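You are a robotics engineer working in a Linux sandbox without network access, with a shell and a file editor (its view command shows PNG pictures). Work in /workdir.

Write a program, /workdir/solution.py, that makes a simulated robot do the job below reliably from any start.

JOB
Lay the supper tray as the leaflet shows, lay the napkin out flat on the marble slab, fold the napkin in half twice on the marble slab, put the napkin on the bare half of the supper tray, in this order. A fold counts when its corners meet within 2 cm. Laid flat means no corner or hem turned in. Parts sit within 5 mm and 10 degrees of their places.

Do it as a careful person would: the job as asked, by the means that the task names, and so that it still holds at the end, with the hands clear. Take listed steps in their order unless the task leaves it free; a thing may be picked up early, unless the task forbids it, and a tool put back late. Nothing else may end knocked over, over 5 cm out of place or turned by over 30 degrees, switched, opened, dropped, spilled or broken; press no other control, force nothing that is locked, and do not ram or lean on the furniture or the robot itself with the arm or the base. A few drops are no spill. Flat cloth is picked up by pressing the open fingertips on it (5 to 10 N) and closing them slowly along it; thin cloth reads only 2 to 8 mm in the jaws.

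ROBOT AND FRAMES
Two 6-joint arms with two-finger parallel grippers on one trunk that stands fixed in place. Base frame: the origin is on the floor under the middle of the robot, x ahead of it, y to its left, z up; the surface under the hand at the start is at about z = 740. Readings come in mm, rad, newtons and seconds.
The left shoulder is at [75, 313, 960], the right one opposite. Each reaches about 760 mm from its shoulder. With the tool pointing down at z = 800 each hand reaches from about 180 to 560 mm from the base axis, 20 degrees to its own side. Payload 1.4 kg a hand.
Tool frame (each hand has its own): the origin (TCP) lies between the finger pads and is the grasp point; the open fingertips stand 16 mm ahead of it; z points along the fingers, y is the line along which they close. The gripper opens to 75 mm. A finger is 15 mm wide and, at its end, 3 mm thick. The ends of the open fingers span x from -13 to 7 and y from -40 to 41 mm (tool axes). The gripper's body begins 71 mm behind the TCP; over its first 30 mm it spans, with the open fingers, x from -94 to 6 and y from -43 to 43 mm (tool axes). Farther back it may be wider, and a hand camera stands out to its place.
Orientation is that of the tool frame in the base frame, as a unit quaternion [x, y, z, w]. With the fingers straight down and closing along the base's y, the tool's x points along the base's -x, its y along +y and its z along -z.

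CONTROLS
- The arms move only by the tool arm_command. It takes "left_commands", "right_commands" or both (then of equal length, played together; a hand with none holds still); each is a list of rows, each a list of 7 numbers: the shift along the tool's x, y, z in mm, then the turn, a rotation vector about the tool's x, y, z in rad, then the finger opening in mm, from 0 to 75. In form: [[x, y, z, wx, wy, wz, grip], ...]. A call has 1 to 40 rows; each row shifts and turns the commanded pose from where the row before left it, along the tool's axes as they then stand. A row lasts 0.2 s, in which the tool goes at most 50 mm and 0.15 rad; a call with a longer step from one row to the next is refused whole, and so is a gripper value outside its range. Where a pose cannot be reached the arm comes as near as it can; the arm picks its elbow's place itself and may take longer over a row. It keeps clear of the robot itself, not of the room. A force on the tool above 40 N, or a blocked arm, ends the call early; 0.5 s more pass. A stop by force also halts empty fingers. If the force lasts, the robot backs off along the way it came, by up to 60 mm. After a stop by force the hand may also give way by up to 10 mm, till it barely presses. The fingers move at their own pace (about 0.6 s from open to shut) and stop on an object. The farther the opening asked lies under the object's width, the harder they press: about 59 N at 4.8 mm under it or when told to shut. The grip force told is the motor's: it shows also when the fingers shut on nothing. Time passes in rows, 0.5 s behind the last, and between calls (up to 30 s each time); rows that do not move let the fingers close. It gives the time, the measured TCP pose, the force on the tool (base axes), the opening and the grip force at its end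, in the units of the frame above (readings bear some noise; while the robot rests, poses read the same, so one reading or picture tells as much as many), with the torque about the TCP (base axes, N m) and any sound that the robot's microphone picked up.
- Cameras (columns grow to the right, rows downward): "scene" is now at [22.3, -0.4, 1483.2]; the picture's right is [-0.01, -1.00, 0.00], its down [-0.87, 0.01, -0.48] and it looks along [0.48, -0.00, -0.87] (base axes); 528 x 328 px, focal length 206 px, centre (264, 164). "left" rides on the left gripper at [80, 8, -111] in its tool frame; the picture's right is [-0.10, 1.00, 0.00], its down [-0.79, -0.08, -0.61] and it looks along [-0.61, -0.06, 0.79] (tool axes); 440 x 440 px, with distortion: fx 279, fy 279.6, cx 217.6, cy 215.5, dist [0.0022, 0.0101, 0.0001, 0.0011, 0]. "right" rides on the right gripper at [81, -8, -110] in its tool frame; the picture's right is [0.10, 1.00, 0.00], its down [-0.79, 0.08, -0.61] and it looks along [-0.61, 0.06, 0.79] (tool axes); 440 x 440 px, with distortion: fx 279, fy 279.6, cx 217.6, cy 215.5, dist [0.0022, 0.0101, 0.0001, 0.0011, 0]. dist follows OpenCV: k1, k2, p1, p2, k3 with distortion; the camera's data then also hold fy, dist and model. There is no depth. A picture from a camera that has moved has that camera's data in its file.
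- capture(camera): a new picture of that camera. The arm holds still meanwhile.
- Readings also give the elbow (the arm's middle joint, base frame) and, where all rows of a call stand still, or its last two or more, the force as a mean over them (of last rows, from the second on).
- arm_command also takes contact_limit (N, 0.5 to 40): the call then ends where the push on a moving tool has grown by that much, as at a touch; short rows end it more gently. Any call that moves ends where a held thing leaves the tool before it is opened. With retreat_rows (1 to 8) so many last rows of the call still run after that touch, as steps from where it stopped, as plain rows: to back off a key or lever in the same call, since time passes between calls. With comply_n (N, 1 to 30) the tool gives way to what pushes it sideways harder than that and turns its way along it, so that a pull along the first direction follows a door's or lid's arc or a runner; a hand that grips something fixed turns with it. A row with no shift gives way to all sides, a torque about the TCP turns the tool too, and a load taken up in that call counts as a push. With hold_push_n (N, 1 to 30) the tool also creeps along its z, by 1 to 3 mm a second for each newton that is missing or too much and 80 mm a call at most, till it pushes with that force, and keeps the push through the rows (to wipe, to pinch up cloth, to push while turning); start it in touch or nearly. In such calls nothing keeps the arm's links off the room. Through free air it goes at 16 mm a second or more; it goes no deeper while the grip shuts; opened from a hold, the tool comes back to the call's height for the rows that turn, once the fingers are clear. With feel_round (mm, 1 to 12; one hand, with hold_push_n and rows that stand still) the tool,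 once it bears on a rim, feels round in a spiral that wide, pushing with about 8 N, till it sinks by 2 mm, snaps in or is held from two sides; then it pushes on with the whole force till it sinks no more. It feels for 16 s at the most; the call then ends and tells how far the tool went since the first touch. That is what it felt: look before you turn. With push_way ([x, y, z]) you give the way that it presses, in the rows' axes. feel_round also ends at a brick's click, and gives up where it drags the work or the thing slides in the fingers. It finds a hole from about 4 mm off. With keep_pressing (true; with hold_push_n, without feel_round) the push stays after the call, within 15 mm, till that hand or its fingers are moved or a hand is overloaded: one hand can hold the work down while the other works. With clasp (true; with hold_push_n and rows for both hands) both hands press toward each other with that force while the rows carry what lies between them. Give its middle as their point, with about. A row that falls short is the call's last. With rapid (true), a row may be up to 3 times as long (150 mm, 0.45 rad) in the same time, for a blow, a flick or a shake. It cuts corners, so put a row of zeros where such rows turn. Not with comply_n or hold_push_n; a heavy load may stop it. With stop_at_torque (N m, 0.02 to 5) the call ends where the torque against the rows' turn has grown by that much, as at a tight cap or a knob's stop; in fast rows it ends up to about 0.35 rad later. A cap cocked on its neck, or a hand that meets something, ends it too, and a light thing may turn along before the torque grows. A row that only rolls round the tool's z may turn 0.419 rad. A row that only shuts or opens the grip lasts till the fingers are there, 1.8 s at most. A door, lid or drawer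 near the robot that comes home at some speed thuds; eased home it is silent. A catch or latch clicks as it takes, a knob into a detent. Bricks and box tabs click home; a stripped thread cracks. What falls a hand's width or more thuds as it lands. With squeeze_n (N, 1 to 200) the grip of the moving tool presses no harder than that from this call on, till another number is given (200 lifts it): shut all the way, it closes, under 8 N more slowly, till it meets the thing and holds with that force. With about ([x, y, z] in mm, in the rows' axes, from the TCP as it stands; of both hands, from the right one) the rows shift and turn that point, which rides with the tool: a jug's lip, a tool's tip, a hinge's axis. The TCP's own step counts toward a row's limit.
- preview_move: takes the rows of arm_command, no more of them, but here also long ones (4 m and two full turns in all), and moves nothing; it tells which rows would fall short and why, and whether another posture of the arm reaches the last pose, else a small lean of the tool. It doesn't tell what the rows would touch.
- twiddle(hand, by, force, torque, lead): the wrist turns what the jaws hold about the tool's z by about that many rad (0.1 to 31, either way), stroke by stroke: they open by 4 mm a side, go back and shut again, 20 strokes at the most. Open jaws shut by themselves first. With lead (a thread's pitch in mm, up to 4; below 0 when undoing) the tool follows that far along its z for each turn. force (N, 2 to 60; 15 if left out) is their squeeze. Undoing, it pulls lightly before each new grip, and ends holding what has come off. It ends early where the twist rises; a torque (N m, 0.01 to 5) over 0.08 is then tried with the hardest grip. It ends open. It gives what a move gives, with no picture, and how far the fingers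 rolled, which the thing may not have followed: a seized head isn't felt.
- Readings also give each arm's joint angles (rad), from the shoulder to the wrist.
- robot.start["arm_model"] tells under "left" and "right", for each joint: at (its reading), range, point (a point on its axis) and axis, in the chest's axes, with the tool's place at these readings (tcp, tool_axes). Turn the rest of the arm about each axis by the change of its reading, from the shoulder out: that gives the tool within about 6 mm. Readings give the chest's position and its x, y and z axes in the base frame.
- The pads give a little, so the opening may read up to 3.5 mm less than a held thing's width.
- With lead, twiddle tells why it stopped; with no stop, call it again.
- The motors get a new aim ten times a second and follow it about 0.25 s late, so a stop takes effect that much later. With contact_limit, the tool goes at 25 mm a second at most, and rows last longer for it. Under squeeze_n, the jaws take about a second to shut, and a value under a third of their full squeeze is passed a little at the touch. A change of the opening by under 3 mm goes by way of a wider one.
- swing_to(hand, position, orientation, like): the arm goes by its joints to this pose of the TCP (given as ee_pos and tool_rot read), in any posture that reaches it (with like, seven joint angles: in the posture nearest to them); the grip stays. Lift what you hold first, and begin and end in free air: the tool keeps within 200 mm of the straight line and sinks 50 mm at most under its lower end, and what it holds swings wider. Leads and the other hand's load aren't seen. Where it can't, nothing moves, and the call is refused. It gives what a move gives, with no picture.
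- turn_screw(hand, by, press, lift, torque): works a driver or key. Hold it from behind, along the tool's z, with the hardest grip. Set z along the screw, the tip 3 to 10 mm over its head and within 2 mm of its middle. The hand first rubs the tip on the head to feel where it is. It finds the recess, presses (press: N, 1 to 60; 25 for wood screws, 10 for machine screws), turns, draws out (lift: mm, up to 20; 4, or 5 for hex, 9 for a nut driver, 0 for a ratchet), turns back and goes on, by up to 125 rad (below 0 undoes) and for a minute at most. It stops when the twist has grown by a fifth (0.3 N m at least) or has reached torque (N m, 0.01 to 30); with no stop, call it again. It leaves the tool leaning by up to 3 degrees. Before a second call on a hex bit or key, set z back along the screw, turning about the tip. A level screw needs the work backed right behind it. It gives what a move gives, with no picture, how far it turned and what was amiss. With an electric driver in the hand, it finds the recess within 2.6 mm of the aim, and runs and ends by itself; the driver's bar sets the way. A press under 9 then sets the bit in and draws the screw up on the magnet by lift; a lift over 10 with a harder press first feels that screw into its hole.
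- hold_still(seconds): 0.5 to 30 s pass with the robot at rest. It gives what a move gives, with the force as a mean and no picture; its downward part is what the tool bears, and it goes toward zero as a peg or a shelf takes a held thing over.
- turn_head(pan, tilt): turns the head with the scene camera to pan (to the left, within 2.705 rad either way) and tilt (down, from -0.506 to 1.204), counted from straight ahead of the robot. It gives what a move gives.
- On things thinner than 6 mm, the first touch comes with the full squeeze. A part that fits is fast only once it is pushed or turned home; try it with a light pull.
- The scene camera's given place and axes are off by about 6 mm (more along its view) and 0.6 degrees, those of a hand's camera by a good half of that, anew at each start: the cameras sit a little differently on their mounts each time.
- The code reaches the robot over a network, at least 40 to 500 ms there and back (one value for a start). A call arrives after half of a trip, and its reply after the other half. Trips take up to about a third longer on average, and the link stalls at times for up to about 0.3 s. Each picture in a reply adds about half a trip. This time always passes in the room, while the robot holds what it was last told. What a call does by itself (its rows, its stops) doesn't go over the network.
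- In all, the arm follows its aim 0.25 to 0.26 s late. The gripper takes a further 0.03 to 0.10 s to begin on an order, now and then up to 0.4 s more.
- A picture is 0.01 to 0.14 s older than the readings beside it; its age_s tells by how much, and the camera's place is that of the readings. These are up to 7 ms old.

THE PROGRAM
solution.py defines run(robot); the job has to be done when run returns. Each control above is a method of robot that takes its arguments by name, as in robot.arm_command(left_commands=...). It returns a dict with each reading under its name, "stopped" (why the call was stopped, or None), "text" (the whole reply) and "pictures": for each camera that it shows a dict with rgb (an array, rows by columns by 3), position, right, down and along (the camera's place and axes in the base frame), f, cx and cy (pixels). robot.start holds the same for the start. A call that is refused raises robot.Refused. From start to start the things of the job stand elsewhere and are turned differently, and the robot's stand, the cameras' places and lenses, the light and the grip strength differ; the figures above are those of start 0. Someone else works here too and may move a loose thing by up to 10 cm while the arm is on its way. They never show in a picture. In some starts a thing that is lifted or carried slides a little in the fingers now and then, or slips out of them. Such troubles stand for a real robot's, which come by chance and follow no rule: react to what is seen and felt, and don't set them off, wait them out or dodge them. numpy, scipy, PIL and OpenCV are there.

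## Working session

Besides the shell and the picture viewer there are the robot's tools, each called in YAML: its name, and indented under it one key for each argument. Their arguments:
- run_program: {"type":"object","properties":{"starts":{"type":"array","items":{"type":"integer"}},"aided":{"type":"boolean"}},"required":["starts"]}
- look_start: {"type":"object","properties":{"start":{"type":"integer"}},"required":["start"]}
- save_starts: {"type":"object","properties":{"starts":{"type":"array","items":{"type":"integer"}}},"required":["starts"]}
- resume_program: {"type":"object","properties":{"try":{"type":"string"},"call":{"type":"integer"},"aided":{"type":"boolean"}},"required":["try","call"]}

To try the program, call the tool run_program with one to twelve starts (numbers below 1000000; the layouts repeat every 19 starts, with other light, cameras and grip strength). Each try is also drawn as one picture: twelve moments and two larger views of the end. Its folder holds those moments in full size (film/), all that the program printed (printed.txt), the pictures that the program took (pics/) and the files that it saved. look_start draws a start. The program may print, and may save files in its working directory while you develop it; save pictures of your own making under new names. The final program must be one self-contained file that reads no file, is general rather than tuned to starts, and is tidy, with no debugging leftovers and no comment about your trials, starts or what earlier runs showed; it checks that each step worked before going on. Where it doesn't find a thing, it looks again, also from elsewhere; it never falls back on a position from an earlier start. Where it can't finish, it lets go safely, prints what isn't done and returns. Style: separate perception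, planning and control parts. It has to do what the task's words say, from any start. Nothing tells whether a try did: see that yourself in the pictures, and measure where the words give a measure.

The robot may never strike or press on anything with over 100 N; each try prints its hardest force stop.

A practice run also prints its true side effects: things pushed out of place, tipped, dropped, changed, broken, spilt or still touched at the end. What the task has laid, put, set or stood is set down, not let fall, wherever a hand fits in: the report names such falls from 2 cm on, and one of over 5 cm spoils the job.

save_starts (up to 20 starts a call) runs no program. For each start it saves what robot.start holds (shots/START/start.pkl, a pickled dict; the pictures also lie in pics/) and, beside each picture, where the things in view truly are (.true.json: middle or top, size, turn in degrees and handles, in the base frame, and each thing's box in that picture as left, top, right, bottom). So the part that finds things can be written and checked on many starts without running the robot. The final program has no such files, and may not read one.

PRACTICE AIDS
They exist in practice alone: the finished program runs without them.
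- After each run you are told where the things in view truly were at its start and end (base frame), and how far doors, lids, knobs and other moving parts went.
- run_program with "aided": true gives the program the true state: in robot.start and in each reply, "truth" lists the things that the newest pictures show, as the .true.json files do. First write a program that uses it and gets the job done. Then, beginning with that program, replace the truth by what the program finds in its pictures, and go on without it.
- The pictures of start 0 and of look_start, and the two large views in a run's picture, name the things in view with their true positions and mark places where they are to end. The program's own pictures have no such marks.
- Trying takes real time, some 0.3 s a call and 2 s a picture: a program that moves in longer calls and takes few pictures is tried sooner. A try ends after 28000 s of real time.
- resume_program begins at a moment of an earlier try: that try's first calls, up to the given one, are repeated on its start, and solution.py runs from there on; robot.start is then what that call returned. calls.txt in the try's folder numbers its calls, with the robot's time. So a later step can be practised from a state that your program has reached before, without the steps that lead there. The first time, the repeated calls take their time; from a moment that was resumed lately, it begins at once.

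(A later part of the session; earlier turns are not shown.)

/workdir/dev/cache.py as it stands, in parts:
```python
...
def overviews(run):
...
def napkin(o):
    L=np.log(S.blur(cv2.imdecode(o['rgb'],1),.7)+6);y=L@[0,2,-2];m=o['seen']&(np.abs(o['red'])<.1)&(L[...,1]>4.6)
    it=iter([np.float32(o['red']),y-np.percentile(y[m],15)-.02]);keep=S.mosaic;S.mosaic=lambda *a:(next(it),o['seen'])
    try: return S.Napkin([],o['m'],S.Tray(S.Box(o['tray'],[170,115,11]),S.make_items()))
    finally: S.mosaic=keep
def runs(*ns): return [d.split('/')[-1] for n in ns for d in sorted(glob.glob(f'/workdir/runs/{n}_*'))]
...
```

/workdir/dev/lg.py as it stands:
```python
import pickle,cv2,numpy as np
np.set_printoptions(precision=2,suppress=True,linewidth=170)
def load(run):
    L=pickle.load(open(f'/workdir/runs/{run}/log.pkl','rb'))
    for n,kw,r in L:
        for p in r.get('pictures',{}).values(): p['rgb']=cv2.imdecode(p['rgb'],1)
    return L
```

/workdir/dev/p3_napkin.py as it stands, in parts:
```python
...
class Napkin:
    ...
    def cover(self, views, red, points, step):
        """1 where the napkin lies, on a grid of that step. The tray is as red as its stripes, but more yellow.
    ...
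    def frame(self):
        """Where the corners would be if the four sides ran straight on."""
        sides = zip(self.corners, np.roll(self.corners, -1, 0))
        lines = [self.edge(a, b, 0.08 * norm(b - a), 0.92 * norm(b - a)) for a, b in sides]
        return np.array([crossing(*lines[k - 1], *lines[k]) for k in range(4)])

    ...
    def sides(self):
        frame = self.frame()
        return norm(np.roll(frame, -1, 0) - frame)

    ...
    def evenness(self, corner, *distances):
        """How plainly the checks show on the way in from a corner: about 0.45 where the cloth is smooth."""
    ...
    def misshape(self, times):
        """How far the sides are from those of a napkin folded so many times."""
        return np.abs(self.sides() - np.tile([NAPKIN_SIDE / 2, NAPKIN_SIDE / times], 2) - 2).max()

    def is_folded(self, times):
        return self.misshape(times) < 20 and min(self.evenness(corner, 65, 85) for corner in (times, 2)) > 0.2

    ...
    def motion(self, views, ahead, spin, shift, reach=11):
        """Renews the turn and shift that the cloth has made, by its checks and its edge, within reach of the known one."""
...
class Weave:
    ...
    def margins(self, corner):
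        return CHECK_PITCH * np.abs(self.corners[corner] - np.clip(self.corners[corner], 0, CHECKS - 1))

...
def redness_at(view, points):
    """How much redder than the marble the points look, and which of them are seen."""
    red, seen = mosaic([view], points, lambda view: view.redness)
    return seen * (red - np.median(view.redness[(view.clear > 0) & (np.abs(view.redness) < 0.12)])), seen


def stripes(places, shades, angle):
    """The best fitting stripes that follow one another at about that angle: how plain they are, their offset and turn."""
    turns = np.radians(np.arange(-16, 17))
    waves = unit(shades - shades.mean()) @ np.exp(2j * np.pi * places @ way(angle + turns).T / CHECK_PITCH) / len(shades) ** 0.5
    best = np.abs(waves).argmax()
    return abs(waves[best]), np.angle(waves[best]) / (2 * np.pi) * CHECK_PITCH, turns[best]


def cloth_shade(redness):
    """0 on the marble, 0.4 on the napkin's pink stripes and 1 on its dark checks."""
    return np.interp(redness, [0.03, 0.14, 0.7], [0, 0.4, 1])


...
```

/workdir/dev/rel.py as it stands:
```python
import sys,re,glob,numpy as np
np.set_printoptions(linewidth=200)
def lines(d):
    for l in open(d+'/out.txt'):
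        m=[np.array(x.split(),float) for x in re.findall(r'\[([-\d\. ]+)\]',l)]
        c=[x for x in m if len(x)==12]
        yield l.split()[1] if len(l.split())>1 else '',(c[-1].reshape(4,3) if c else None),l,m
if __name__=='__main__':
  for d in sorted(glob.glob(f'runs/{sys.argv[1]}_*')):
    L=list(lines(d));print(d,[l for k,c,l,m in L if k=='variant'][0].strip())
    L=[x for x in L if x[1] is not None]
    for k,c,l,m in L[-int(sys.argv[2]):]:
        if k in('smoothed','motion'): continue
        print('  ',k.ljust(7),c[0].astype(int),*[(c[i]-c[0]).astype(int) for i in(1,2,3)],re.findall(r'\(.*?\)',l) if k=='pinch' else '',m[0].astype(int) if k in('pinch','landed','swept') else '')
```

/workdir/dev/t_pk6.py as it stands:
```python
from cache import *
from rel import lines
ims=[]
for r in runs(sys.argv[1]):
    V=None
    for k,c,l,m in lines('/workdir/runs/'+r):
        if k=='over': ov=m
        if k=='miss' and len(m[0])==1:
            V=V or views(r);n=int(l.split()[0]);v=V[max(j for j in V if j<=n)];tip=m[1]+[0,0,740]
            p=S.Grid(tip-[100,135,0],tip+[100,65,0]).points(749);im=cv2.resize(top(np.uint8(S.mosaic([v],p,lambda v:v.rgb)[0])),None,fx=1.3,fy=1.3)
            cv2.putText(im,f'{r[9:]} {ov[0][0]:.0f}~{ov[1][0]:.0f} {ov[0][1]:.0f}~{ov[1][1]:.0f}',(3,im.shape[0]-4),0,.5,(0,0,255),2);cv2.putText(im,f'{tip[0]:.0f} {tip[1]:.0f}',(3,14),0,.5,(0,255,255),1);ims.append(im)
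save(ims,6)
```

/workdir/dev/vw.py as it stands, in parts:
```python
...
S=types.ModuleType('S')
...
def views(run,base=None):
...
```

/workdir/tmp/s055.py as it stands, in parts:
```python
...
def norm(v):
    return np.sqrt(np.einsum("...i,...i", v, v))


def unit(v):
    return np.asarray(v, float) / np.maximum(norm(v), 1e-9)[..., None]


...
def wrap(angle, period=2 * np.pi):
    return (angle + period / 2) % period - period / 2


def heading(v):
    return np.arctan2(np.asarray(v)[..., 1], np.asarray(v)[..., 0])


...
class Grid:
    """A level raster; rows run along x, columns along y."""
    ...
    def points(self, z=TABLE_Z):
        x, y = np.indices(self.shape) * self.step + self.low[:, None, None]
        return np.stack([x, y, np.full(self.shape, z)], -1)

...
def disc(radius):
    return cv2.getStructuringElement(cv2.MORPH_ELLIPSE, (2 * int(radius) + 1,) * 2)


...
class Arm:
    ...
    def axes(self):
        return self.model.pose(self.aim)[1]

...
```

View /workdir/tmp/a.png

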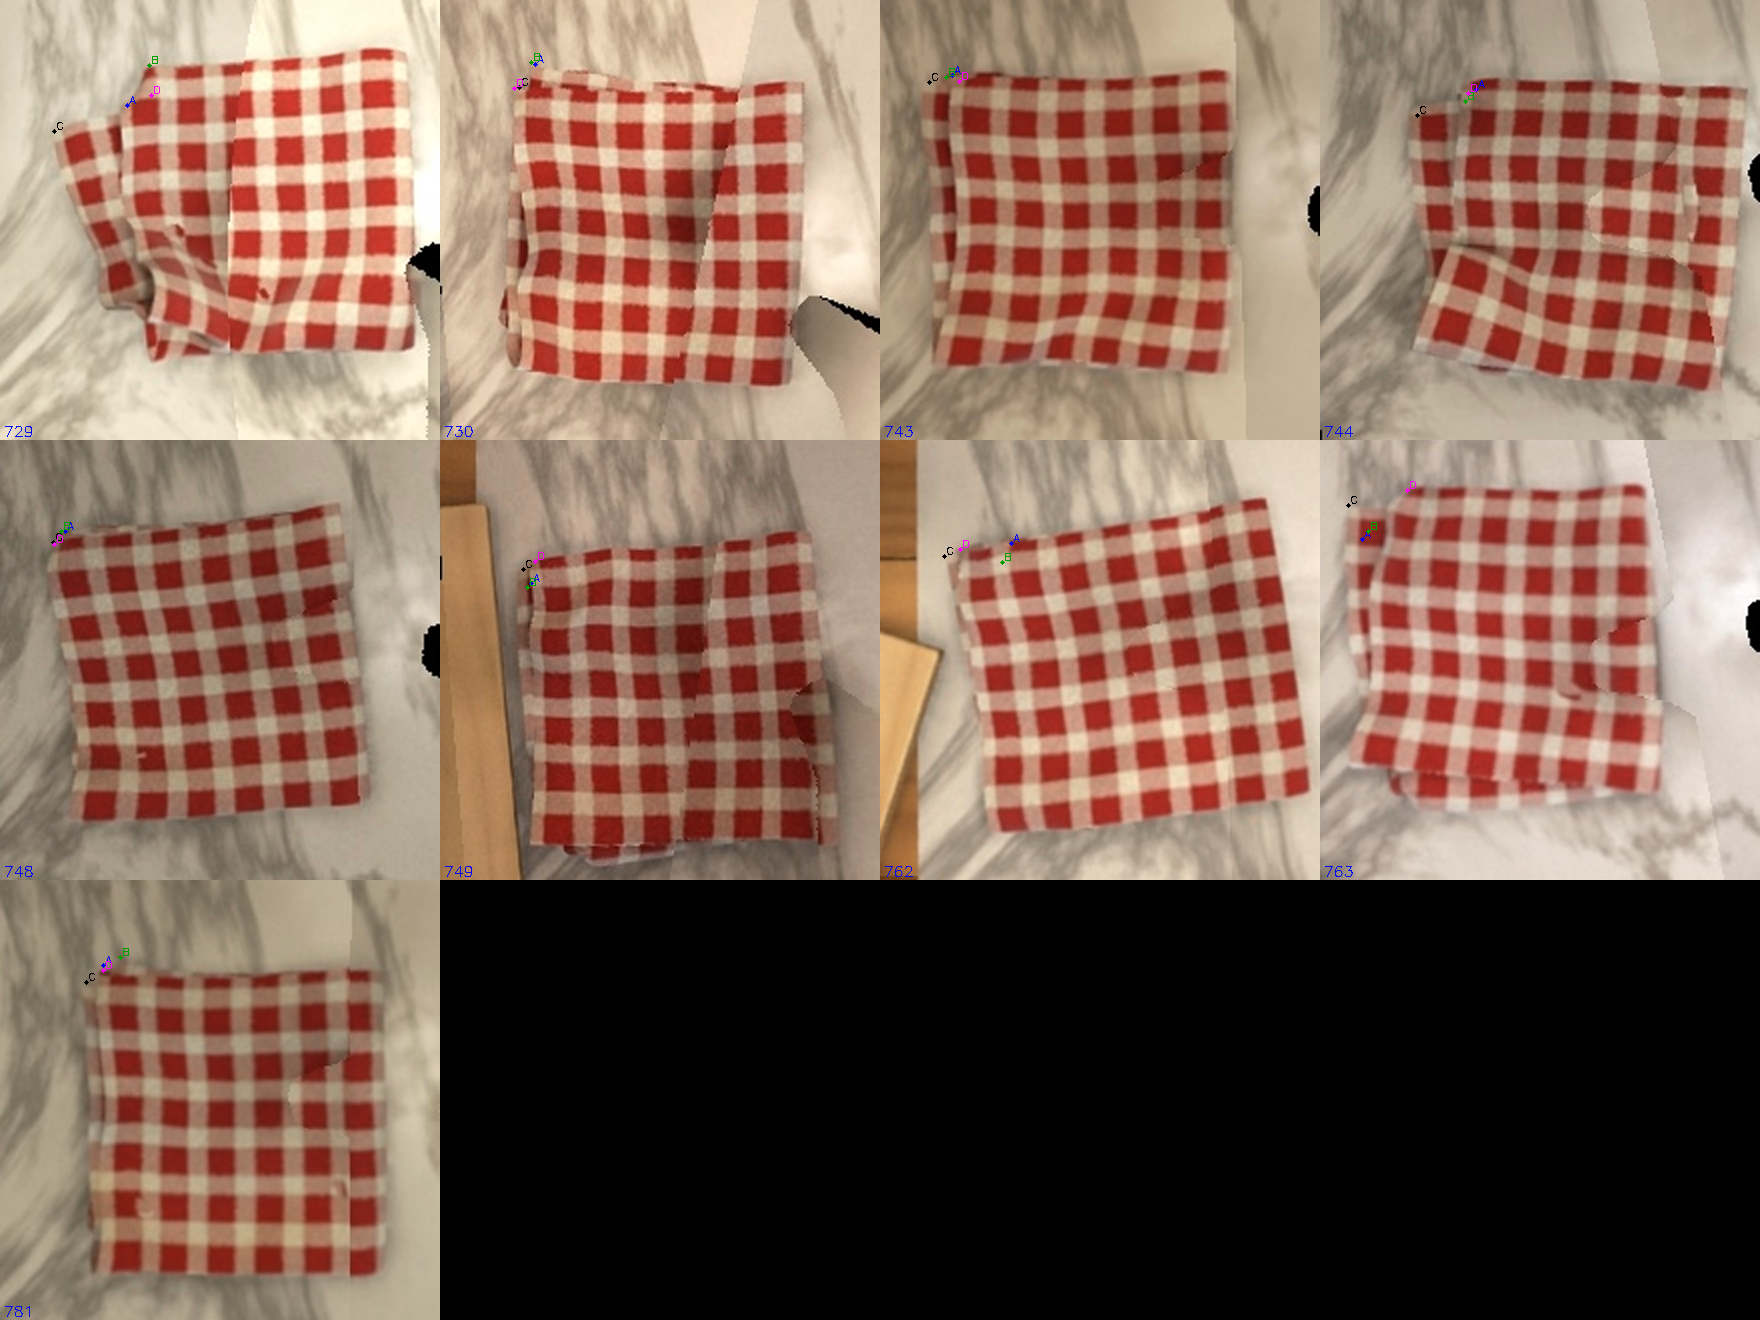

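```bash
cd /workdir; python3 dev/t_pk6.py 056; cat dev/cache.py; grep -h "^[0-9]* over" runs/056_start{763,749,730,744}/out.txt | tail -30
```

```text
# cached overview mosaics: (run, call, stage, Napkin-like data, true corners, open)
import sys;sys.path.insert(0,'/workdir/dev')
from vw import *
class FarTray:
    def distance(s,p): return np.full(p.shape[:-1],99.)
def overviews(run):
    f=f'/workdir/tmp/o_{run}.pkl'
    if not os.path.exists(f):
        out=[]
        for i,vs,m,C,o in looks(run):
            g=S.Grid(m-260,m+260);pts=g.points(m[2]+3);red,seen=S.mosaic(vs,pts,lambda v:v.redness);rgb=np.uint8(S.mosaic(vs,pts,lambda v:v.rgb)[0])
            out.append(dict(run=run,call=i,m=m,C=C,open=o,red=np.float16(red),seen=seen,rgb=cv2.imencode('.jpg',rgb)[1],tray=np.array(vs[-1].truth['supper tray']['centre']),eye=[v.place for v in vs]))
        pickle.dump(out,open(f,'wb'))
    O=pickle.load(open(f,'rb'));st={int(l.split()[0]):l.split()[2] for l in open(f'/workdir/runs/{run}/out.txt') if ' STAGE ' in l}
    for o in O: o['stage']=st.get(o['call'],'')
    return O
def napkin(o):
    L=np.log(S.blur(cv2.imdecode(o['rgb'],1),.7)+6);y=L@[0,2,-2];m=o['seen']&(np.abs(o['red'])<.1)&(L[...,1]>4.6)
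    it=iter([np.float32(o['red']),y-np.percentile(y[m],15)-.02]);keep=S.mosaic;S.mosaic=lambda *a:(next(it),o['seen'])
    try: return S.Napkin([],o['m'],S.Tray(S.Box(o['tray'],[170,115,11]),S.make_items()))
    finally: S.mosaic=keep
def runs(*ns): return [d.split('/')[-1] for n in ns for d in sorted(glob.glob(f'/workdir/runs/{n}_*'))]
if __name__=='__main__':
    for r in runs(*sys.argv[1:]): overviews(r)
154 over [-6.  3.] rough [-13.   0.] turns [4. 0.] [41. 46.]
154 over [  3. -21.] rough [  7. -18.] turns [  1. -12.] [44. 26.]
166 over [ 0. -3.] rough [-3. -6.] turns [ 0. -4.] [43. 46.]
166 over [  6. -27.] rough [ 14. -19.] turns [  0. -13.] [45. 16.]
198 over [7. 6.] rough [13. -3.] turns [ 5. -2.] [35. 46.]
206 over [-3. -3.] rough [  3. -12.] turns [-1. -8.] [38. 46.]
160 over [-1. 15.] rough [-8.  7.] turns [-4.  5.] [36. 42.]
160 over [-3.  4.] rough [ 3. -4.] turns [ 2. -3.] [49. 41.]
193 over [15.  3.] rough [17. 13.] turns [8. 9.] [37. 45.]
202 over [3. 3.] rough [ 3. -6.] turns [ 1. -4.] [45. 43.]
173 over [-4. 13.] rough [-10.   9.] turns [6. 6.] [39. 38.]
173 over [ 9. -6.] rough [7. 0.] turns [6. 0.] [46. 39.]
185 over [ 3. 12.] rough [ 0. 12.] turns [4. 8.] [41. 36.]
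185 over [ 6. -8.] rough [ 5. -3.] turns [ 2. -2.] [46. 40.]
197 over [ 0. 11.] rough [-3. 10.] turns [3. 7.] [41. 36.]
197 over [  1. -10.] rough [ 5. -6.] turns [ 1. -4.] [45. 35.]
227 over [11. -4.] rough [17.  4.] turns [3. 3.] [43. 45.]
236 over [ 2. -7.] rough [5. 0.] turns [1. 0.] [40. 44.]
242 over [ 1. -0.] rough [5. 4.] turns [4. 3.] [41. 42.]
137 over [-8.  1.] rough [-12.  -3.] turns [ 2. -2.] [41. 46.]
137 over [-5.  4.] rough [ 3. -7.] turns [ 0. -5.] [48. 36.]
146 over [-4.  1.] rough [-3. -4.] turns [ 2. -3.] [40. 48.]
146 over [  3. -23.] rough [ 12. -15.] turns [ -2. -10.] [47. 37.]
177 over [-12. -14.] rough [-8. -6.] turns [-1. -4.] [27. 45.]
186 over [10.  8.] rough [14.  7.] turns [5. 5.] [41. 44.]
195 over [-1. -4.] rough [5. 0.] turns [-1.  0.] [38. 45.]
```

View /workdir/tmp/a.png

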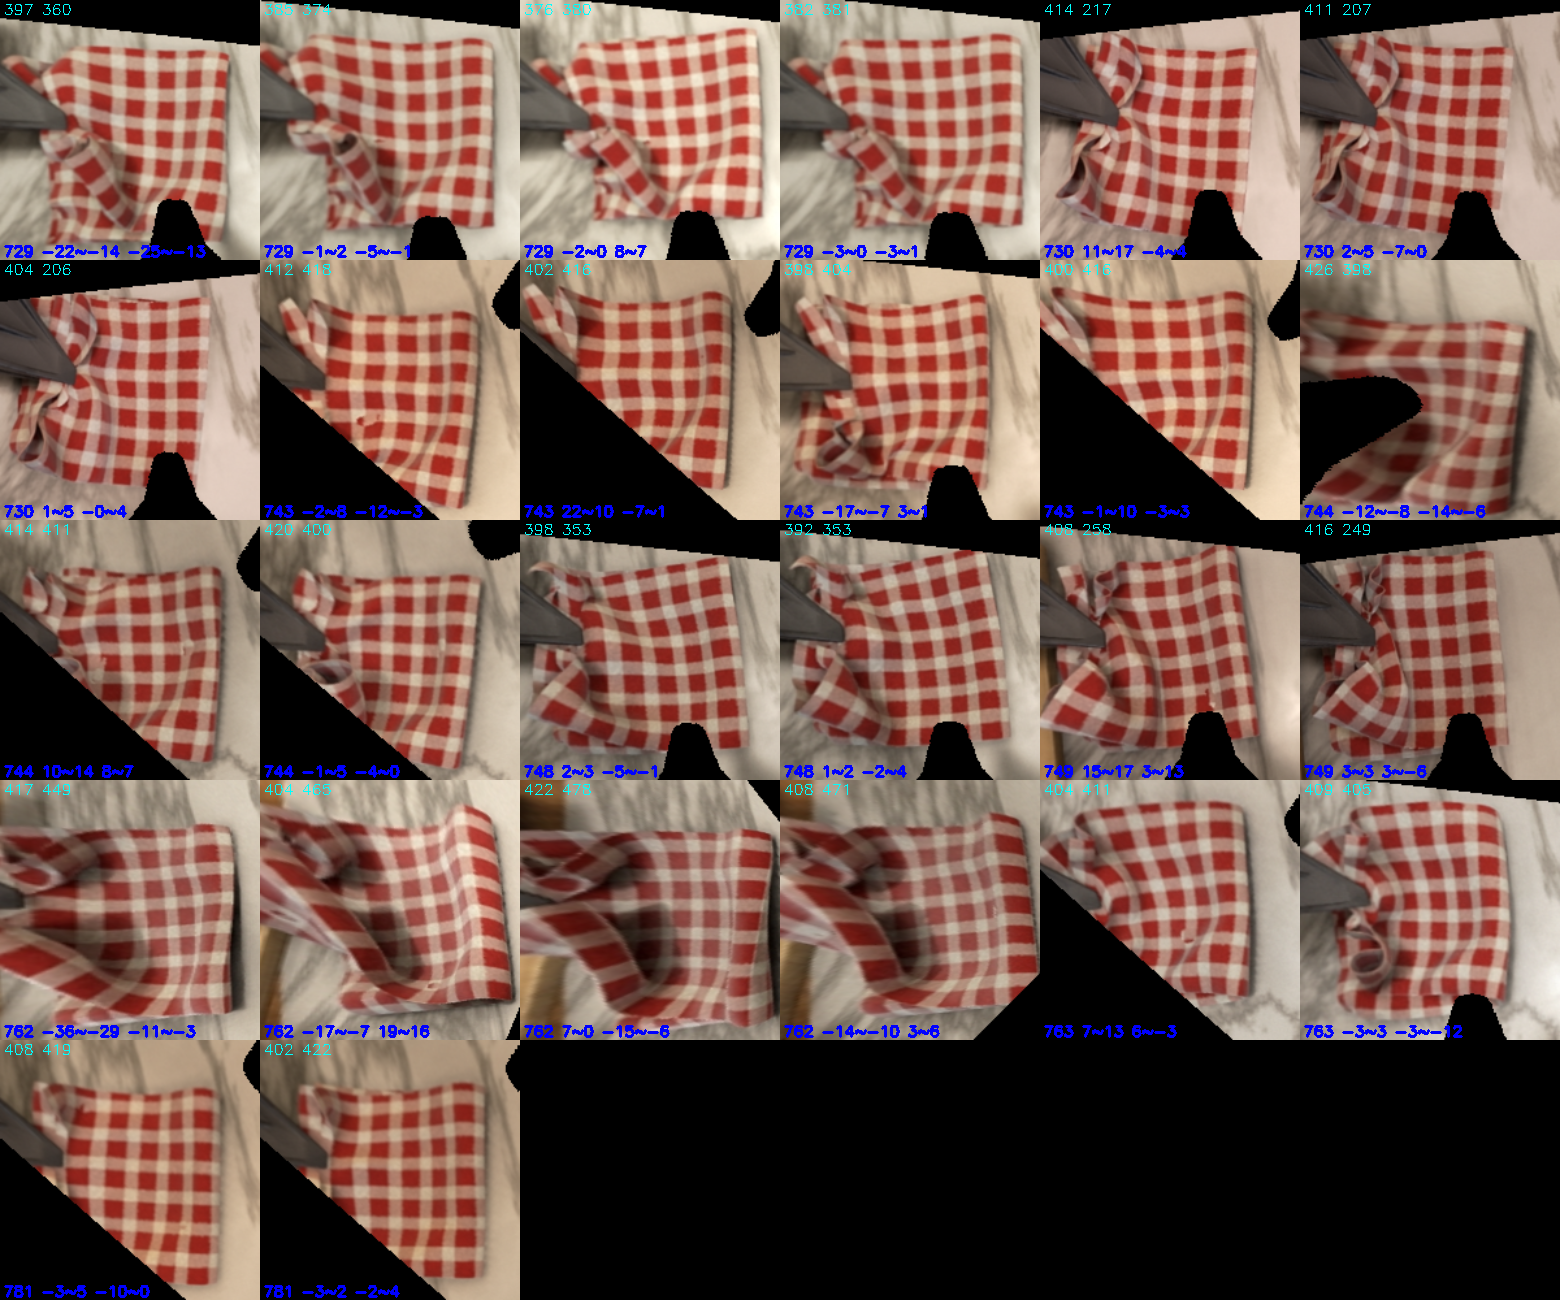

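```bash
cd /workdir; cat dev/vw.py | head -40; cat > dev/t_o2.py <<'E'
from cache import *
from rel import lines
def cases(r):
    f=f'/workdir/tmp/pk_{r}.pkl'
    if os.path.exists(f): return pickle.load(open(f,'rb'))
    V=views(r);I=None;W=[];O=overviews(r);out=[];st1=False
    fl=[o for o in O if o['stage']=='flat']
    if not fl: return out
    fl=napkin(fl[0]).weave;M=None
    for k,c,l,m in lines('/workdir/runs/'+r):
        if c is not None: C=c
        n=int(l.split()[0])
        if k=='STAGE' and 'flat' in l and I is None: I=np.argsort(S.heading(C-C.mean(0))%(2*np.pi))
        if k=='STAGE' and 'fold1' in l: st1=True
        if not st1: continue
        if k=='pinch': M=None;out=[];N=napkin([o for o in O if o['call']<n][-1]);K=N.frame();ah=S.unit(K[3]+K[2]-K[0]-K[1])
        if k=='watch':
            if M is None: M=N.motion([V[n]],ah,np.eye(3),-9*ah,7.5+9/2.4)
            M=N.motion([V[n]],ah,*M)
        if k in('peek','miss'):
            v=V[max(j for j in V if j<=n)];corner=M[0]@K[2]+M[1];fw=M[0]@ah;axes=np.array([fw,np.cross(S.UP,fw),S.UP])
            e=dict(eye=axes@(v.place-corner),sides=N.sides(),margins=fl.margins(1)[::-1],K=(K-K[2])@M[0].T@axes.T)
            for z in (9,14):
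                p=corner+S.Grid([-190,-50],[-40,200]).points(z)@axes;red,seen=S.redness_at(v,p);e[z]=(red,seen,N.cover([v],red,p,1))
            out.append(e)
        if k=='STAGE' and 'ironed' in l:
            if out: out[-1]['true']=(C[I]-C[I][:2].mean(0))@axes.T
            break
    pickle.dump(out,open(f,'wb'));return out
if __name__=='__main__':
  for r in runs(*sys.argv[1:]):
    if os.path.exists(f'/workdir/runs/{r}/log.pkl'): print(r,len(cases(r)))
E
(python3 dev/t_o2.py 055 & python3 dev/t_o2.py 056; wait) | tr '\n' ' '
```

```text
# offline: calibrated Views of a run
import sys,pickle,importlib,types;sys.path.insert(0,'/workdir/dev')
from lg import *
import glob,os
S=types.ModuleType('S')
exec(compile(''.join(open(f).read() for f in sorted(glob.glob('/workdir/dev/p[0-9]*.py'))),'S','exec'),S.__dict__)
S.P=lambda *a:print(*a,end=' ')
def views(run,base=None):
    L=load(run);B=load(base) if base else L
    M={s:S.ArmModel(B[0][2],s) for s in('left','right')};er=[kw for n,kw,r in B if n=='note:models'][-1]
    old=len(er['left']['errors'])<22
    for s in M: M[s].errors=M[s].errors if old else er[s]['errors']
    V={};i=-1;T={}
    for n,kw,r in L:
        if n.startswith('note'): continue
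        i+=1;T={**T,**{t['name']:t for t in r.get('truth') or []}}
        if n=='capture' and kw['camera']!='scene':
            s=kw['camera'];v=V[i]=S.View(r['pictures'][s],M[s],np.array(last[s+'_joint angles'])[S.JOINTS],last[s+'_opening']);v.truth=T
        elif 'left_joint angles' in r: last=r
    for s in M: M[s].white=S.find_white([V[k] for k in V if k<=37 and V[k].model.side==s])
    cf=f'/workdir/tmp/e_{run}.pkl'
    if old and os.path.exists(cf):
        for s,e in pickle.load(open(cf,'rb')).items(): M[s].errors=e
        for w in V.values(): w.locate()
    elif old:
        W=[V[k] for k in V if k<=37];cal=S.Calibration(M.values())
        for w in W: cal.add(w)
        for m in M.values(): cal.tips[m.side]=S.find_fingertips([w for w in W if w.model is m and w.opening>70])
        cal.solve();tb=S.Table(W);cal.decks=[tb.board,S.Box(tb.tray.middle-[0,0,7],[160,105,4],tb.tray.axes)];cal.solve((2,1.2,.8,.6,.6,.6))
        for w in V.values(): w.locate()
        pickle.dump({s:M[s].errors for s in M},open(cf,'wb'))
    return V
def top(im): return np.ascontiguousarray(im[::-1,::-1])
def save(ims,cols,name='a'):
    ims=[np.dstack([i]*3) if i.ndim==2 else i for i in ims];h=max(i.shape[0] for i in ims);w=max(i.shape[1] for i in ims)
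    ims=[np.pad(i,((0,h-i.shape[0]),(0,w-i.shape[1]),(0,0))) for i in ims]
    while len(ims)%cols: ims.append(ims[0]*0)
    cv2.imwrite(f'/workdir/tmp/{name}.png',np.uint8(np.vstack([np.hstack(ims[i:i+cols]) for i in range(0,len(ims),cols)]))[...,::-1])
def looks(run):
    """(call, views, middle, true corners) of each overview; cached"""
055_start686 15 055_start687 15 055_start691 14 055_start692 15 055_start705 14 055_start706 14 055_start710 14 055_start711 15 055_start724 14 055_start725 14 056_start729 4 056_start730 3 056_start743 4 056_start744 3 056_start748 2 056_start749 2 056_start762 4 056_start763 2 056_start767 0 056_start781 2 
```

```bash
cd /workdir; grep -n "peek\|landed\|watch\|opened" runs/055_start686/out.txt | cut -c1-50 | tail -22; cat > dev/t_o3.py <<'E'
from t_o2 import *
f=lambda v:''.join(f'{x:4.0f}' for x in np.atleast_1d(v))
G=S.Grid([-190,-50],[-40,200]).points(0)
for r in runs(*sys.argv[1:]):
  E=cases(r)
  if r[:3]=='055' and E: E[0]['true']=E[-1]['true'];E=E[:1]
  for e in E:
    red,seen,cloth=e[9];mid=np.array([-87,45,0]);loc=G-mid
    band=np.abs(loc[0,:,1])<=30
    inner=(cv2.erode(cloth&seen,S.disc(5))>0)&(np.abs(loc[...,0])<35)&band
    first=cloth.argmax(0);ok=(first>3)&seen[first-3,np.arange(len(first))]&band
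    plain,off,turns=np.transpose([S.stripes(loc[inner],S.cloth_shade(red[inner]),a) for a in(0,np.pi/2)])
    fold=np.median(G[first[ok],0,0]);rough=np.array([1.7*(fold+141),85*turns[1]])
    fine=S.wrap(mid[:2]+off+e['margins']*[1,-1]-[0,mid[0]*turns[1]]-rough+[5.5,5],23.3)+rough-[5.5,5]
    rows=(G[:,0,0]>-120)&(G[:,0,0]<-70);c=cloth[rows];s=seen[rows];a=c.argmax(1);b=c.shape[1]-1-c[:,::-1].argmax(1);i=np.arange(len(a))
    oa=(a>3)&s[i,a-3];ob=(b<c.shape[1]-4)&s[i,np.minimum(b+3,c.shape[1]-1)]
    K=e['K'];x=G[rows,0,0]
    fa=np.median((G[0,a,1]-np.interp(x,K[[1,2],0],K[[1,2],1]))[oa]) if oa.sum()>5 else np.nan;ne=np.median((G[0,b,1]-np.interp(x,K[[0,3],0],K[[0,3],1]))[ob]) if ob.sum()>5 else np.nan
    ey=e['eye']-mid
    print(r[:3],r[9:],'eye',f(100*ey[:2]/ey[2]),'| fine',f(fine),'rough',f(rough),'t0',f(np.degrees(turns[0])),'edges',f([fa,ne]),'|',*(['D',f(e['true'][3,:2]),'C',f(e['true'][2,:2]),'A',f(e['true'][0,:2])] if 'true' in e else []))
E
python3 dev/t_o3.py 055 056
```

```text
8:64 landed [277 417  12 283 199  17] [89, 90] [-3
13:89 landed [278 441  11 284 173  15] [82, 60] [-
18:112 watch [ 0 -1 -1 -8] [259 437  92 270 173  9
19:115 watch [ 1  0 -3 -6] [405 451  51 406 190  5
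20:122 landed [435 456  18 433 192  17] [[-33, 2, 
21:123 opened [461 450   2 465 457   1 458 175  19
27:146 watch [ 1 -5] [409 290  82] [459 449   1 46
28:148 watch [ 1 -5] [406 390  48] [459 449   1 46
29:154 peek [ -65. -133.  261.] [400 420  26] [459
30:154 landed [400 420  26] [[0, -73, 9]] [459 449
31:155 opened [459 449   1 464 456   1 451 471   1
49:199 landed [237 -40  21] [-45] [ 3. -2.  1.] [3Traceback (most recent call last):
  File "/workdir/dev/t_o3.py", line 6, in <module>
    if r[:3]=='055' and E: E[0]['true']=E[-1]['true'];E=E[:1]
                                        ~^^^^
KeyError: -1
```

```bash
cd /workdir; rm tmp/pk_055*; python3 dev/t_o3.py 055 056
```

```text
055 686 eye  -47  31 | fine   19  15 rough   20  15 t0   -1 edges   -2   1 | D   22  21 C   22   8 A   -3   3
055 687 eye  -46  33 | fine   -9 -13 rough   -5   3 t0    9 edges   -6  -6 | D   -8  21 C  -14  -8 A   -6   3
055 691 eye  -24  42 | fine   -5   2 rough   -2  -3 t0    0 edges    2  -2 | D   -4  10 C   -5   4 A   -3   6
055 692 eye  -40  17 | fine  -19   4 rough  -19   4 t0    7 edges   -2  -4 | D   -8  16 C   -5   0 A   -6  -3
055 705 eye  -54  26 | fine    1  -1 rough    2   1 t0   -1 edges   -2  -5 | D    2   2 C    5  -9 A   -4  -5
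055 706 eye  -50  35 | fine    4   1 rough    0  -1 t0    7 edges   -0  -2 | D   -2  10 C  -14   4 A   -4   5
055 710 eye  -32  44 | fine   -4  -2 rough    2  -4 t0    0 edges    6  -0 | D   -8   7 C   -2  -1 A   -4  -2
055 711 eye    1  17 | fine  -15   6 rough    0   4 t0    6 edges    0 -33 | D   10  17 C   10  -1 A   -9  -6
055 724 eye  -50  27 | fine   -9  -9 rough   -7  -3 t0    1 edges   -3  -6 | D  -12  -5 C  -12 -10 A   -4  -5
055 725 eye  -45  38 | fine   14  12 rough   22  13 t0   15 edges   -8  -3 | D   15  16 C   12   5 A   -2   3
056 729 eye  -44  30 | fine  -20 -20 rough  -10  -9 t0   -3 edges   -8  -9 |
056 729 eye  -38  35 | fine   -0  -3 rough    2   0 t0   -1 edges   -1  -0 |
056 729 eye  -36  36 | fine   -0  10 rough    3  10 t0    5 edges   -1  -1 |
056 729 eye  -35  36 | fine   -3  -1 rough    0   1 t0    1 edges   -1   1 | D   -6   5 C   44  20 A    6  10
056 730 eye   -5  24 | fine   11  -3 rough   15   4 t0    2 edges   -6  -6 |
056 730 eye   -9  26 | fine    3  -6 rough    5   0 t0    1 edges   -3  -5 |
056 730 eye  -10  29 | fine    1   3 rough    3   6 t0    4 edges   -3  -3 | D    7  14 C    5  13 A   -1   0
056 743 eye  -51  21 | fine   -1  -9 rough   10  -3 t0   -2 edges   -4  -2 |
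056 743 eye  -54  26 | fine   -0  -5 rough   12   1 t0    0 edges   -4  -5 |
056 743 eye  -45  33 | fine  -16   4 rough   -7   1 t0    3 edges    4  -2 |
056 743 eye  -55  27 | fine    1  -1 rough   12   3 t0    3 edges   -4  -2 | D   -6   4 C    8   4 A   -2  -0
056 744 eye -144   1 | fine  -11  -9 rough   -7  -4 t0    0 edges   -1   1 |
056 744 eye  -51  23 | fine   11  11 rough   14   7 t0    5 edges    2   1 |
056 744 eye  -49  18 | fine   -0  -0 rough    5   0 t0   -1 edges    1   1 | D    0   0 C   27  10 A   -3  -3
056 748 eye  -39  37 | fine    2  -2 rough    3   0 t0    7 edges   -2  -5 |
056 748 eye  -41  36 | fine    2   1 rough    2   4 t0    8 edges   -6  -7 | D    5   7 C    5   6 A   -1   0
056 749 eye  -41  34 | fine   17   5 rough   20  13 t0    7 edges   -6 -13 |
056 749 eye   -5  28 | fine    5 -17 rough    7  -4 t0    1 edges  -12 -13 | D   -4 -12 C    2  -8 A   -1  -1
056 762 eye -158  35 | fine  -36  -7 rough  -27  -1 t0    2 edges   -6  -7 |
056 762 eye -131  92 | fine  -18  18 rough   -7  13 t0    7 edges    4  -1 |
056 762 eye -164  16 | fine    9 -16 rough    3  -7 t0   -4 edges   -7  -7 |
056 762 eye -162  67 | fine  -14   6 rough  -10   4 t0    4 edges    2  -5 | D   22  -4 C   31  -2 A   -3  -4
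056 763 eye  -50  33 | fine    8 -17 rough   14  -6 t0    4 edges  -15  -2 |
056 763 eye  -39  40 | fine   -3 -26 rough    2 -13 t0   -1 edges  -17  -2 | D  -25 -18 C    6 -16 A    2   2
056 781 eye  -53  18 | fine   -2  -7 rough    5   0 t0   -1 edges   -3  -1 |
056 781 eye  -53  22 | fine   -2   2 rough    3   4 t0    0 edges    0  -0 | D    3   5 C   10  12 A    4   2
```

```bash
cd /workdir; cat > dev/t_s.py <<'E'
import sys,glob,re,numpy as np
sys.path.insert(0,'/workdir/dev')
from rel import lines
np.set_printoptions(precision=2,suppress=True,linewidth=160)
R=[]
for n in sys.argv[1:]:
  Q=[]
  for d in sorted(glob.glob(f'/workdir/runs/{n}_*')):
    I=None
    for k,c,l,m in lines(d):
        if c is not None: C=c
        if k=='STAGE' and 'flat' in l and I is None: I=np.argsort(np.arctan2(*(C-C.mean(0))[:,1::-1].T)%(2*np.pi))
        if k=='STAGE' and 'fold1' in l:
            c=C[I][:,:2];u=c[0]-c[3];u/=np.linalg.norm(u);A=np.array([[u[1],-u[0]],u]);r=[*(A@(c[1]-c[0])),*(A@(c[2]-c[3]))]
            if max(map(abs,r))<32: Q.append(r)
            else: print('  out',d[14:],np.round(r))
            break
  Q=np.array(Q);print(n,len(Q),Q.mean(0),Q.std(0));R+=list(Q)
R=np.array(R);X=np.c_[R[:,0],R[:,2],np.ones(len(R))]
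for k in(1,3):
    b=np.linalg.lstsq(X,R[:,k],rcond=None)[0];print('sL sR'.split()[k//2],b,(R[:,k]-X@b).std())
E
python3 dev/t_s.py 051 052 053 054 055 056; sed -n '/^def plan_view/,/^def plan_close/p' dev/p4_planning.py; grep -h "LOOK\|STAGE" runs/056_start762/out.txt | cut -c1-150 | sed -n 5,12p;  grep -h "LOOK\|STAGE\|opened\|risen\|landed\|smoothed" runs/056_start729/out.txt | cut -c1-170 | sed -n 9,22p
```

```text
051 9 [ 5.22  0.01  9.56 -1.88] [10.89  8.94 11.89  9.49]
052 10 [ 0.13  4.13 -1.24 -5.47] [11.83  3.67 11.48  6.11]
053 9 [-2.49  1.02 10.91  7.02] [13.02  6.86 12.17  5.32]
054 11 [-0.15  2.45  6.3   0.25] [7.29 6.99 6.14 5.25]
055 10 [-1.41  9.67 11.28 13.12] [ 9.06  4.67 10.45  6.31]
  out 056_start729 [ -2.  -0. -70.  -5.]
056 8 [ 0.05  0.7  -1.78  2.58] [3.28 4.23 3.75 4.73]
sL [-0.26  0.14  2.35] 6.35083617059596
sR [-0.09  0.28  0.93] 8.306036337314788
def plan_view(example, now, points, unseen, distance, room):
    """Motor angles, best first, from which the camera sees many of the unseen points steeply, and what each sees."""
    model, middle = example.model, points[unseen].mean(0)
    yaw, tilt, aside, far, row = combinations(np.radians(np.arange(0, 360, 20.0)), np.radians(np.arange(-30, 46, 15.0)),
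                                              [-0.4, 0, 0.4], distance * np.array([0.85, 1, 1.2]), [-0.45, -0.25])
    offset, mount = model.mount()
    axes = about(way(yaw), aside) @ tool_axes(yaw, tilt)
    rays = apply(axes @ mount, unit(np.c_[0 * row, row, 1 + 0 * row]))
    q, good = model.solve(middle - far[:, None] * rays - axes @ offset, axes)
    q, far = q[good], far[good]
    place, axes = model.camera(q)
    rays = points - place[:, None]
    steep = -rays[..., 2] / norm(rays)
    frame = np.pad(example.free(14)[14:-14, 14:-14], 14)
    sees = (sample(frame, example.pixels(rays @ axes)) > 0) & (steep > 0.55)
    merit = (sees * steep)[:, unseen].mean(1) + 0.2 * (sees * steep).mean(1)
    order = np.argsort(0.07 * np.abs(q - now).max(1) + 0.2 * np.abs(far / distance - 1) - merit)[:300]
    order = order[room(q[order]) > 14]
    return q[order], sees[order]
108 STAGE flat
172 LOOK 0.47 [139 266 144 292] 68  [469 469   3 471 470   4 486 210  20 485 207   9] 0.47 762.0
172 STAGE fold1
195 LOOK 0.5 [141 298 149 286] 72  [467 487   3 459 492   3 500 207  16 498 201   9] 0.5 756.0
195 STAGE fold1
240 LOOK 0.27 [151 152 143 161] 46  [470 480   2 462 485   1 460 513   1 457 495   4] 0.28 758.0
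240 STAGE fold2
249 LOOK 0.27 [149 159 145 155] 49  [467 481   2 458 486   1 461 515   1 464 506   4] 0.28 758.0
120 LOOK 0.96 [285 281 282 286] 144 [10  5 10  2  6  4  2  6] [520 408   1 235 392  13 250 110   6 535 131  16] 0.96 756.0
120 STAGE flat
126 smoothed [533 408   1 249 390  13 263 110   4 547 129  16] 0.96 756.0
130 LOOK 0.96 [290 286 282 277] 144 [ 9  4 10  6  5  3  4  8] [533 408   1 249 390  13 263 110   4 547 129  16] 0.96 756.0
177 landed [432 381  18 396 127  20] [[-32, -6, 95], [13, 25, 93]] [460 385   1 437 391  33 399 103  30 458 109  16] 0.49 777.0
178 opened [460 385   1 458 386   4 401 105  24 457 109  17] 0.49 770.0
179 risen [460 385   1 458 386   4 392 108  20 458 109  17] 0.49 770.0
188 smoothed [455 387   1 453 387   3 379 107  16 449 110  17] 0.5 770.0
193 LOOK 0.48 [141 281 142 288] 78  [455 387   1 453 387   3 379 107  16 449 110  17] 0.5 770.0
193 STAGE fold1
202 landed [330 378  12 342 122  16] [95, 99] [-2. -2. -0.  3.  5.  4.] [433 407   1 453 400   1 458 106  16 452 133   8] 0.46 771.0
215 LOOK 0.49 [140 307 138 285] 72  [433 408   1 453 400   1 456 107  17 452 135   9] 0.51 757.0
215 STAGE fold1
255 landed [382 381  26] [[9, -86, -6]] [434 397   1 452 388   1 411 411  48 430 388  19] 0.24 807.0
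```

```bash
cd /workdir; cat > dev/t_f3.py <<'E'
from cache import *
R=[]
for r in runs(*sys.argv[1:]):
    if not os.path.exists(f'/workdir/tmp/o_{r}.pkl'): continue
    A=overviews(r);fl=[o for o in A if o['stage']=='flat']
    if not fl: continue
    C=fl[0]['C'];I=np.argsort(S.heading(C-C.mean(0))%(2*np.pi))
    for o in [o for o in A if o['stage']=='fold1'][:1]:
        try: N=napkin(o)
        except Exception as e: continue
        c=o['C'][I];e=np.r_[(c[1]-c[0])[:2],(c[2]-c[3])[:2]]
        R.append((np.abs(e).max(),r[:3],r[9:],e.astype(int),N.sides().astype(int),round(N.misshape(1)),[round(100*N.evenness(k,65,85)) for k in(2,1)],[round(100*N.evenness(k,40)) for k in(2,1)],N.is_folded(1)))
for x in sorted(R,key=lambda x:x[0]):
    if x[0]>22 or not x[-1] or min(x[-2])<25: print(*x[1:])
print(len(R))
E
python3 dev/t_f3.py 048 049 050 051 052 053 054 055 056
```

```text
056 762 [2 1 1 3] [140 266 144 292] 23 [47, 17] [47, 37] False
055 687 [ 4 15 15  7] [140 289 142 293] 5 [47, 26] [48, 23] True
048 383 [22 -1 23 18] [141 282 146 290] 8 [48, 35] [48, 32] True
053 596 [-1  9 23  6] [142 290 141 294] 4 [48, 46] [44, 41] True
055 706 [ 10   7 -13  25] [128 287 140 297] 17 [46, 22] [47, 12] True
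055 711 [-12  21  25  16] [148 303 140 297] 13 [44, 41] [45, 32] True
052 477 [27  9 -5 -7] [123 300 141 284] 22 [47, 45] [47, 44] False
053 516 [-28  -6  -2   2] [130 284 129 293] 17 [43, 45] [22, 41] True
053 534 [ 1  7 28 21] [148 297 135 291] 10 [49, 43] [47, 19] True
056 729 [ -2   0 -70  -3] [144 282 142 288] 8 [43, 17] [47, 36] False
58
```

```bash
cd /workdir; cat > dev/t_mc.py <<'E'
import numpy as np
from scipy.optimize import minimize
r=np.random.default_rng(0);Z=r.normal(size=(20,40000))
def sp(p):
    mu,d,a,b,l=p;z=iter(Z);N=lambda m,s:m+s*next(z)
    s=N(mu,3.5);sR=s+N(1.2,3.3);sL=s+N(-1.2,3.3);B=np.c_[N(a,3.3),sL];ref=np.maximum(B,0)
    D=ref+np.c_[N(l,4.5),N(d,5)];C=D+np.c_[N(b,4)+N(-4,6),11.6-sR+N(0,6.5)]
    t=N(0,3);B=B+np.c_[N(-1,1.5),N(-1.5,2)];C=C+np.c_[N(-2,3),N(-5.5,2)+t];D=D+np.c_[N(0,3),N(-7.5,4)+t]
    P=np.stack([0*B,B,C,D],1);return np.linalg.norm(P[:,:,None]-P[:,None],axis=-1).max((1,2))
f=lambda p:-(1/(1+np.exp((sp(p)-19)/.7))).mean()
o=minimize(f,[7,2,0,5,0],method='Powell',options=dict(xtol=.1,ftol=1e-4));print(o.x.round(1),o.fun,[(sp(o.x)<t).mean() for t in(19,24,29)])
for mu in(2,4,6,8,10): print(mu,f([mu,*o.x[1:]]))
E
python3 dev/t_mc.py; cat > dev/t_t4.py <<'E'
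import sys,glob,re,numpy as np
sys.path.insert(0,'/workdir/dev')
from rel import lines
np.set_printoptions(precision=1,suppress=True,linewidth=160)
R=[]
sp=lambda c:np.linalg.norm(c[:,None]-c,axis=2).max()
for n in sys.argv[1:]:
  for d in sorted(glob.glob(f'/workdir/runs/{n}_*')):
    I=None;b=None;o=''
    for k,c,l,m in lines(d):
        if c is not None: C=c
        if k=='STAGE' and 'flat' in l and I is None: I=np.argsort(np.arctan2(*(C-C.mean(0))[:,1::-1].T)%(2*np.pi))
        if k=='STAGE' and l.split()[2] in('ironed','corner','even'): b=C[I];o=''
        if b is not None and k in('pinch','carried','landed'): c=C[I];o+=' '+k[0]+''.join(f'({x[0]:.0f},{x[1]:.0f})' for x in (c-c[0]-b+b[0])[2:])
        if k=='STAGE' and 'tray' in l and b is not None:
            c=C[I];R.append((c-c[0]-b+b[0])[1:].ravel());print(d[14:17],d[23:],f'{sp(b):.0f}>{sp(c):.0f}/{sp(c[:,:2]):.0f}',c[:,2].astype(int),o if n>'054' else '');break
R=np.array(R);print(np.median(R,0),1.48*np.median(abs(R-np.median(R,0)),0))
E
python3 dev/t_t4.py 054 055 056
```

```text
[ 7.6  0.8  0.8  5.9 -2. ] -0.6691560496824246 [np.float64(0.673725), np.float64(0.8811), np.float64(0.9666)]
2 -0.5863704363589872
4 -0.6346340774952017
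6 -0.6625987366871332
8 -0.6686997506775278
10 -0.6548399627844433
054 610 17>22/21 [ 9  9 13 15] 
054 611 14>15/15 [ 9 10  9 17] 
054 615 21>22/22 [ 9  9 17 13] 
054 616 18>13/13 [9 9 9 9] 
054 629 14>15/14 [ 9  9  9 13] 
054 634 30>32/31 [10 20 23 17] 
054 653 22>22/22 [ 9  9 16 15] 
054 672 26>22/18 [11 11 23 16] 
055 686 28>22/22 [ 9 10  9 12]  p(0,0)(3,0) c(-1,0)(3,0) c(0,-2)(3,-1) c(-5,-9)(-2,-10) c(2,-6)(6,-4) l(2,-6)(6,-4)
055 687 30>38/37 [ 9  9  9 15]  p(-2,1)(4,-14) c(-2,0)(4,-14) c(-2,0)(4,-14) c(-2,3)(9,-14) c(-1,1)(5,-13) l(-1,1)(5,-13)
055 691 23>24/16 [ 9  9  9 27]  p(0,0)(2,1) c(1,0)(1,0) c(1,0)(1,-1) c(11,2)(4,-5) c(9,0)(2,-3) l(9,0)(2,-3)
055 692 16>24/21 [ 9  9 10 20]  p(-2,-1)(-3,-1) c(-2,-1)(-3,-2) c(-2,-2)(-2,-3) c(-2,-2)(2,-11) c(-3,-2)(-2,-11) l(-3,-2)(-2,-11)
055 705 21>18/16 [10  9  9 24]  p(-1,0)(1,2) c(-1,0)(1,1) c(-3,0)(-1,-1) c(-5,-2)(0,-6) c(-2,-1)(0,-2) l(-2,-1)(0,-2)
055 706 21>22/18 [11  9 18 25]  p(0,2)(6,-1) c(0,2)(5,-1) c(2,2)(4,-1) c(-1,7)(6,-2) c(-1,2)(7,-6) l(-1,2)(7,-6)
055 710 23>29/21 [ 9  9 10 29]  p(-1,0)(-2,-1) c(-1,-1)(-2,-4) c(-1,-2)(1,-7) c(-2,-3)(4,-5) c(-2,-4)(-1,-14) l(-2,-4)(-1,-14)
055 711 31>33/30 [ 9  9  9 23]  p(-1,1)(-1,1) c(-2,0)(-3,0) c(-4,-1)(-4,-4) c(-6,-2)(-3,-17) c(3,1)(4,1) l(3,1)(4,1)
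055 724 21>23/23 [ 9 10  9 12]  p(-1,-1)(0,-2) c(0,-2)(1,-2) c(1,-1)(1,-2) c(2,-2)(3,-5) c(-1,-6)(0,-7) l(-1,-6)(0,-7)
055 725 23>17/16 [ 9  9  9 16]  p(2,-1)(4,1) c(3,-1)(5,2) c(-1,-2)(1,-2) c(2,-5)(4,-7) c(4,-4)(8,-3) l(4,-4)(8,-3)
056 729 58>58/56 [ 9  9 23  9]  p(-2,-1)(0,-1) c(-6,-4)(3,0) c(-10,-6)(4,1) c(-10,-15)(6,9) c(-9,-7)(8,11) l(-9,-7)(8,11)
056 730 17>17/16 [ 9  9 12 13]  p(-1,0)(-3,-2) c(-3,-2)(-5,-5) c(-3,-4)(-5,-7) c(-1,-9)(-2,-15) c(1,-1)(-1,-8) l(1,-1)(-1,-8)
056 743 16>18/18 [ 9  9 10 13]  p(-1,-1)(0,-1) c(-2,-2)(0,-1) c(-2,-3)(0,-2) c(-2,-7)(4,-5) c(-1,-7)(1,-10) l(-1,-7)(1,-10)
056 744 33>28/28 [ 9  9 10 13]  p(-1,0)(1,0) c(-6,-4)(-1,-1) c(-12,-11)(-1,-2) c(-12,-21)(2,-6) c(-8,-13)(1,-8) l(-8,-13)(1,-8)
056 748 9>6/6 [ 9  9 10 13]  p(0,-1)(0,-1) c(0,-2)(-1,-2) c(0,-2)(-1,-2) c(0,-6)(2,-7) c(2,-4)(2,-4) l(2,-4)(2,-4)
056 749 15>13/13 [ 9  9  9 11]  p(1,0)(-1,0) c(1,0)(0,0) c(0,-1)(-1,0) c(1,-3)(-4,1) c(1,-4)(-3,-2) l(1,-4)(-3,-2)
056 762 34>31/28 [11 10 23 22]  p(-1,-1)(0,-1) c(-4,-1)(-3,-1) c(-6,-2)(-4,-2) c(-10,-11)(-7,-10) c(-3,-6)(-2,-8) l(-3,-6)(-2,-8)
056 763 38>38/38 [11 10 24  9]  p(2,0)(1,-3) c(1,4)(3,3) c(-3,12)(4,16) c(-4,11)(2,11) c(1,0)(1,4) l(1,0)(1,4)
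056 781 21>21/17 [10 10 21 12]  p(0,0)(-1,-2) c(-2,-3)(-1,-4) c(-2,-4)(0,-4) c(-3,-3)(1,-8) c(-2,-7)(0,-11) l(-2,-7)(0,-11)
[-1.  0.  0. -1. -3.  0.  0. -5.  0.] [1.5 3.  0.  3.  4.4 1.5 3.  4.4 3. ]
```

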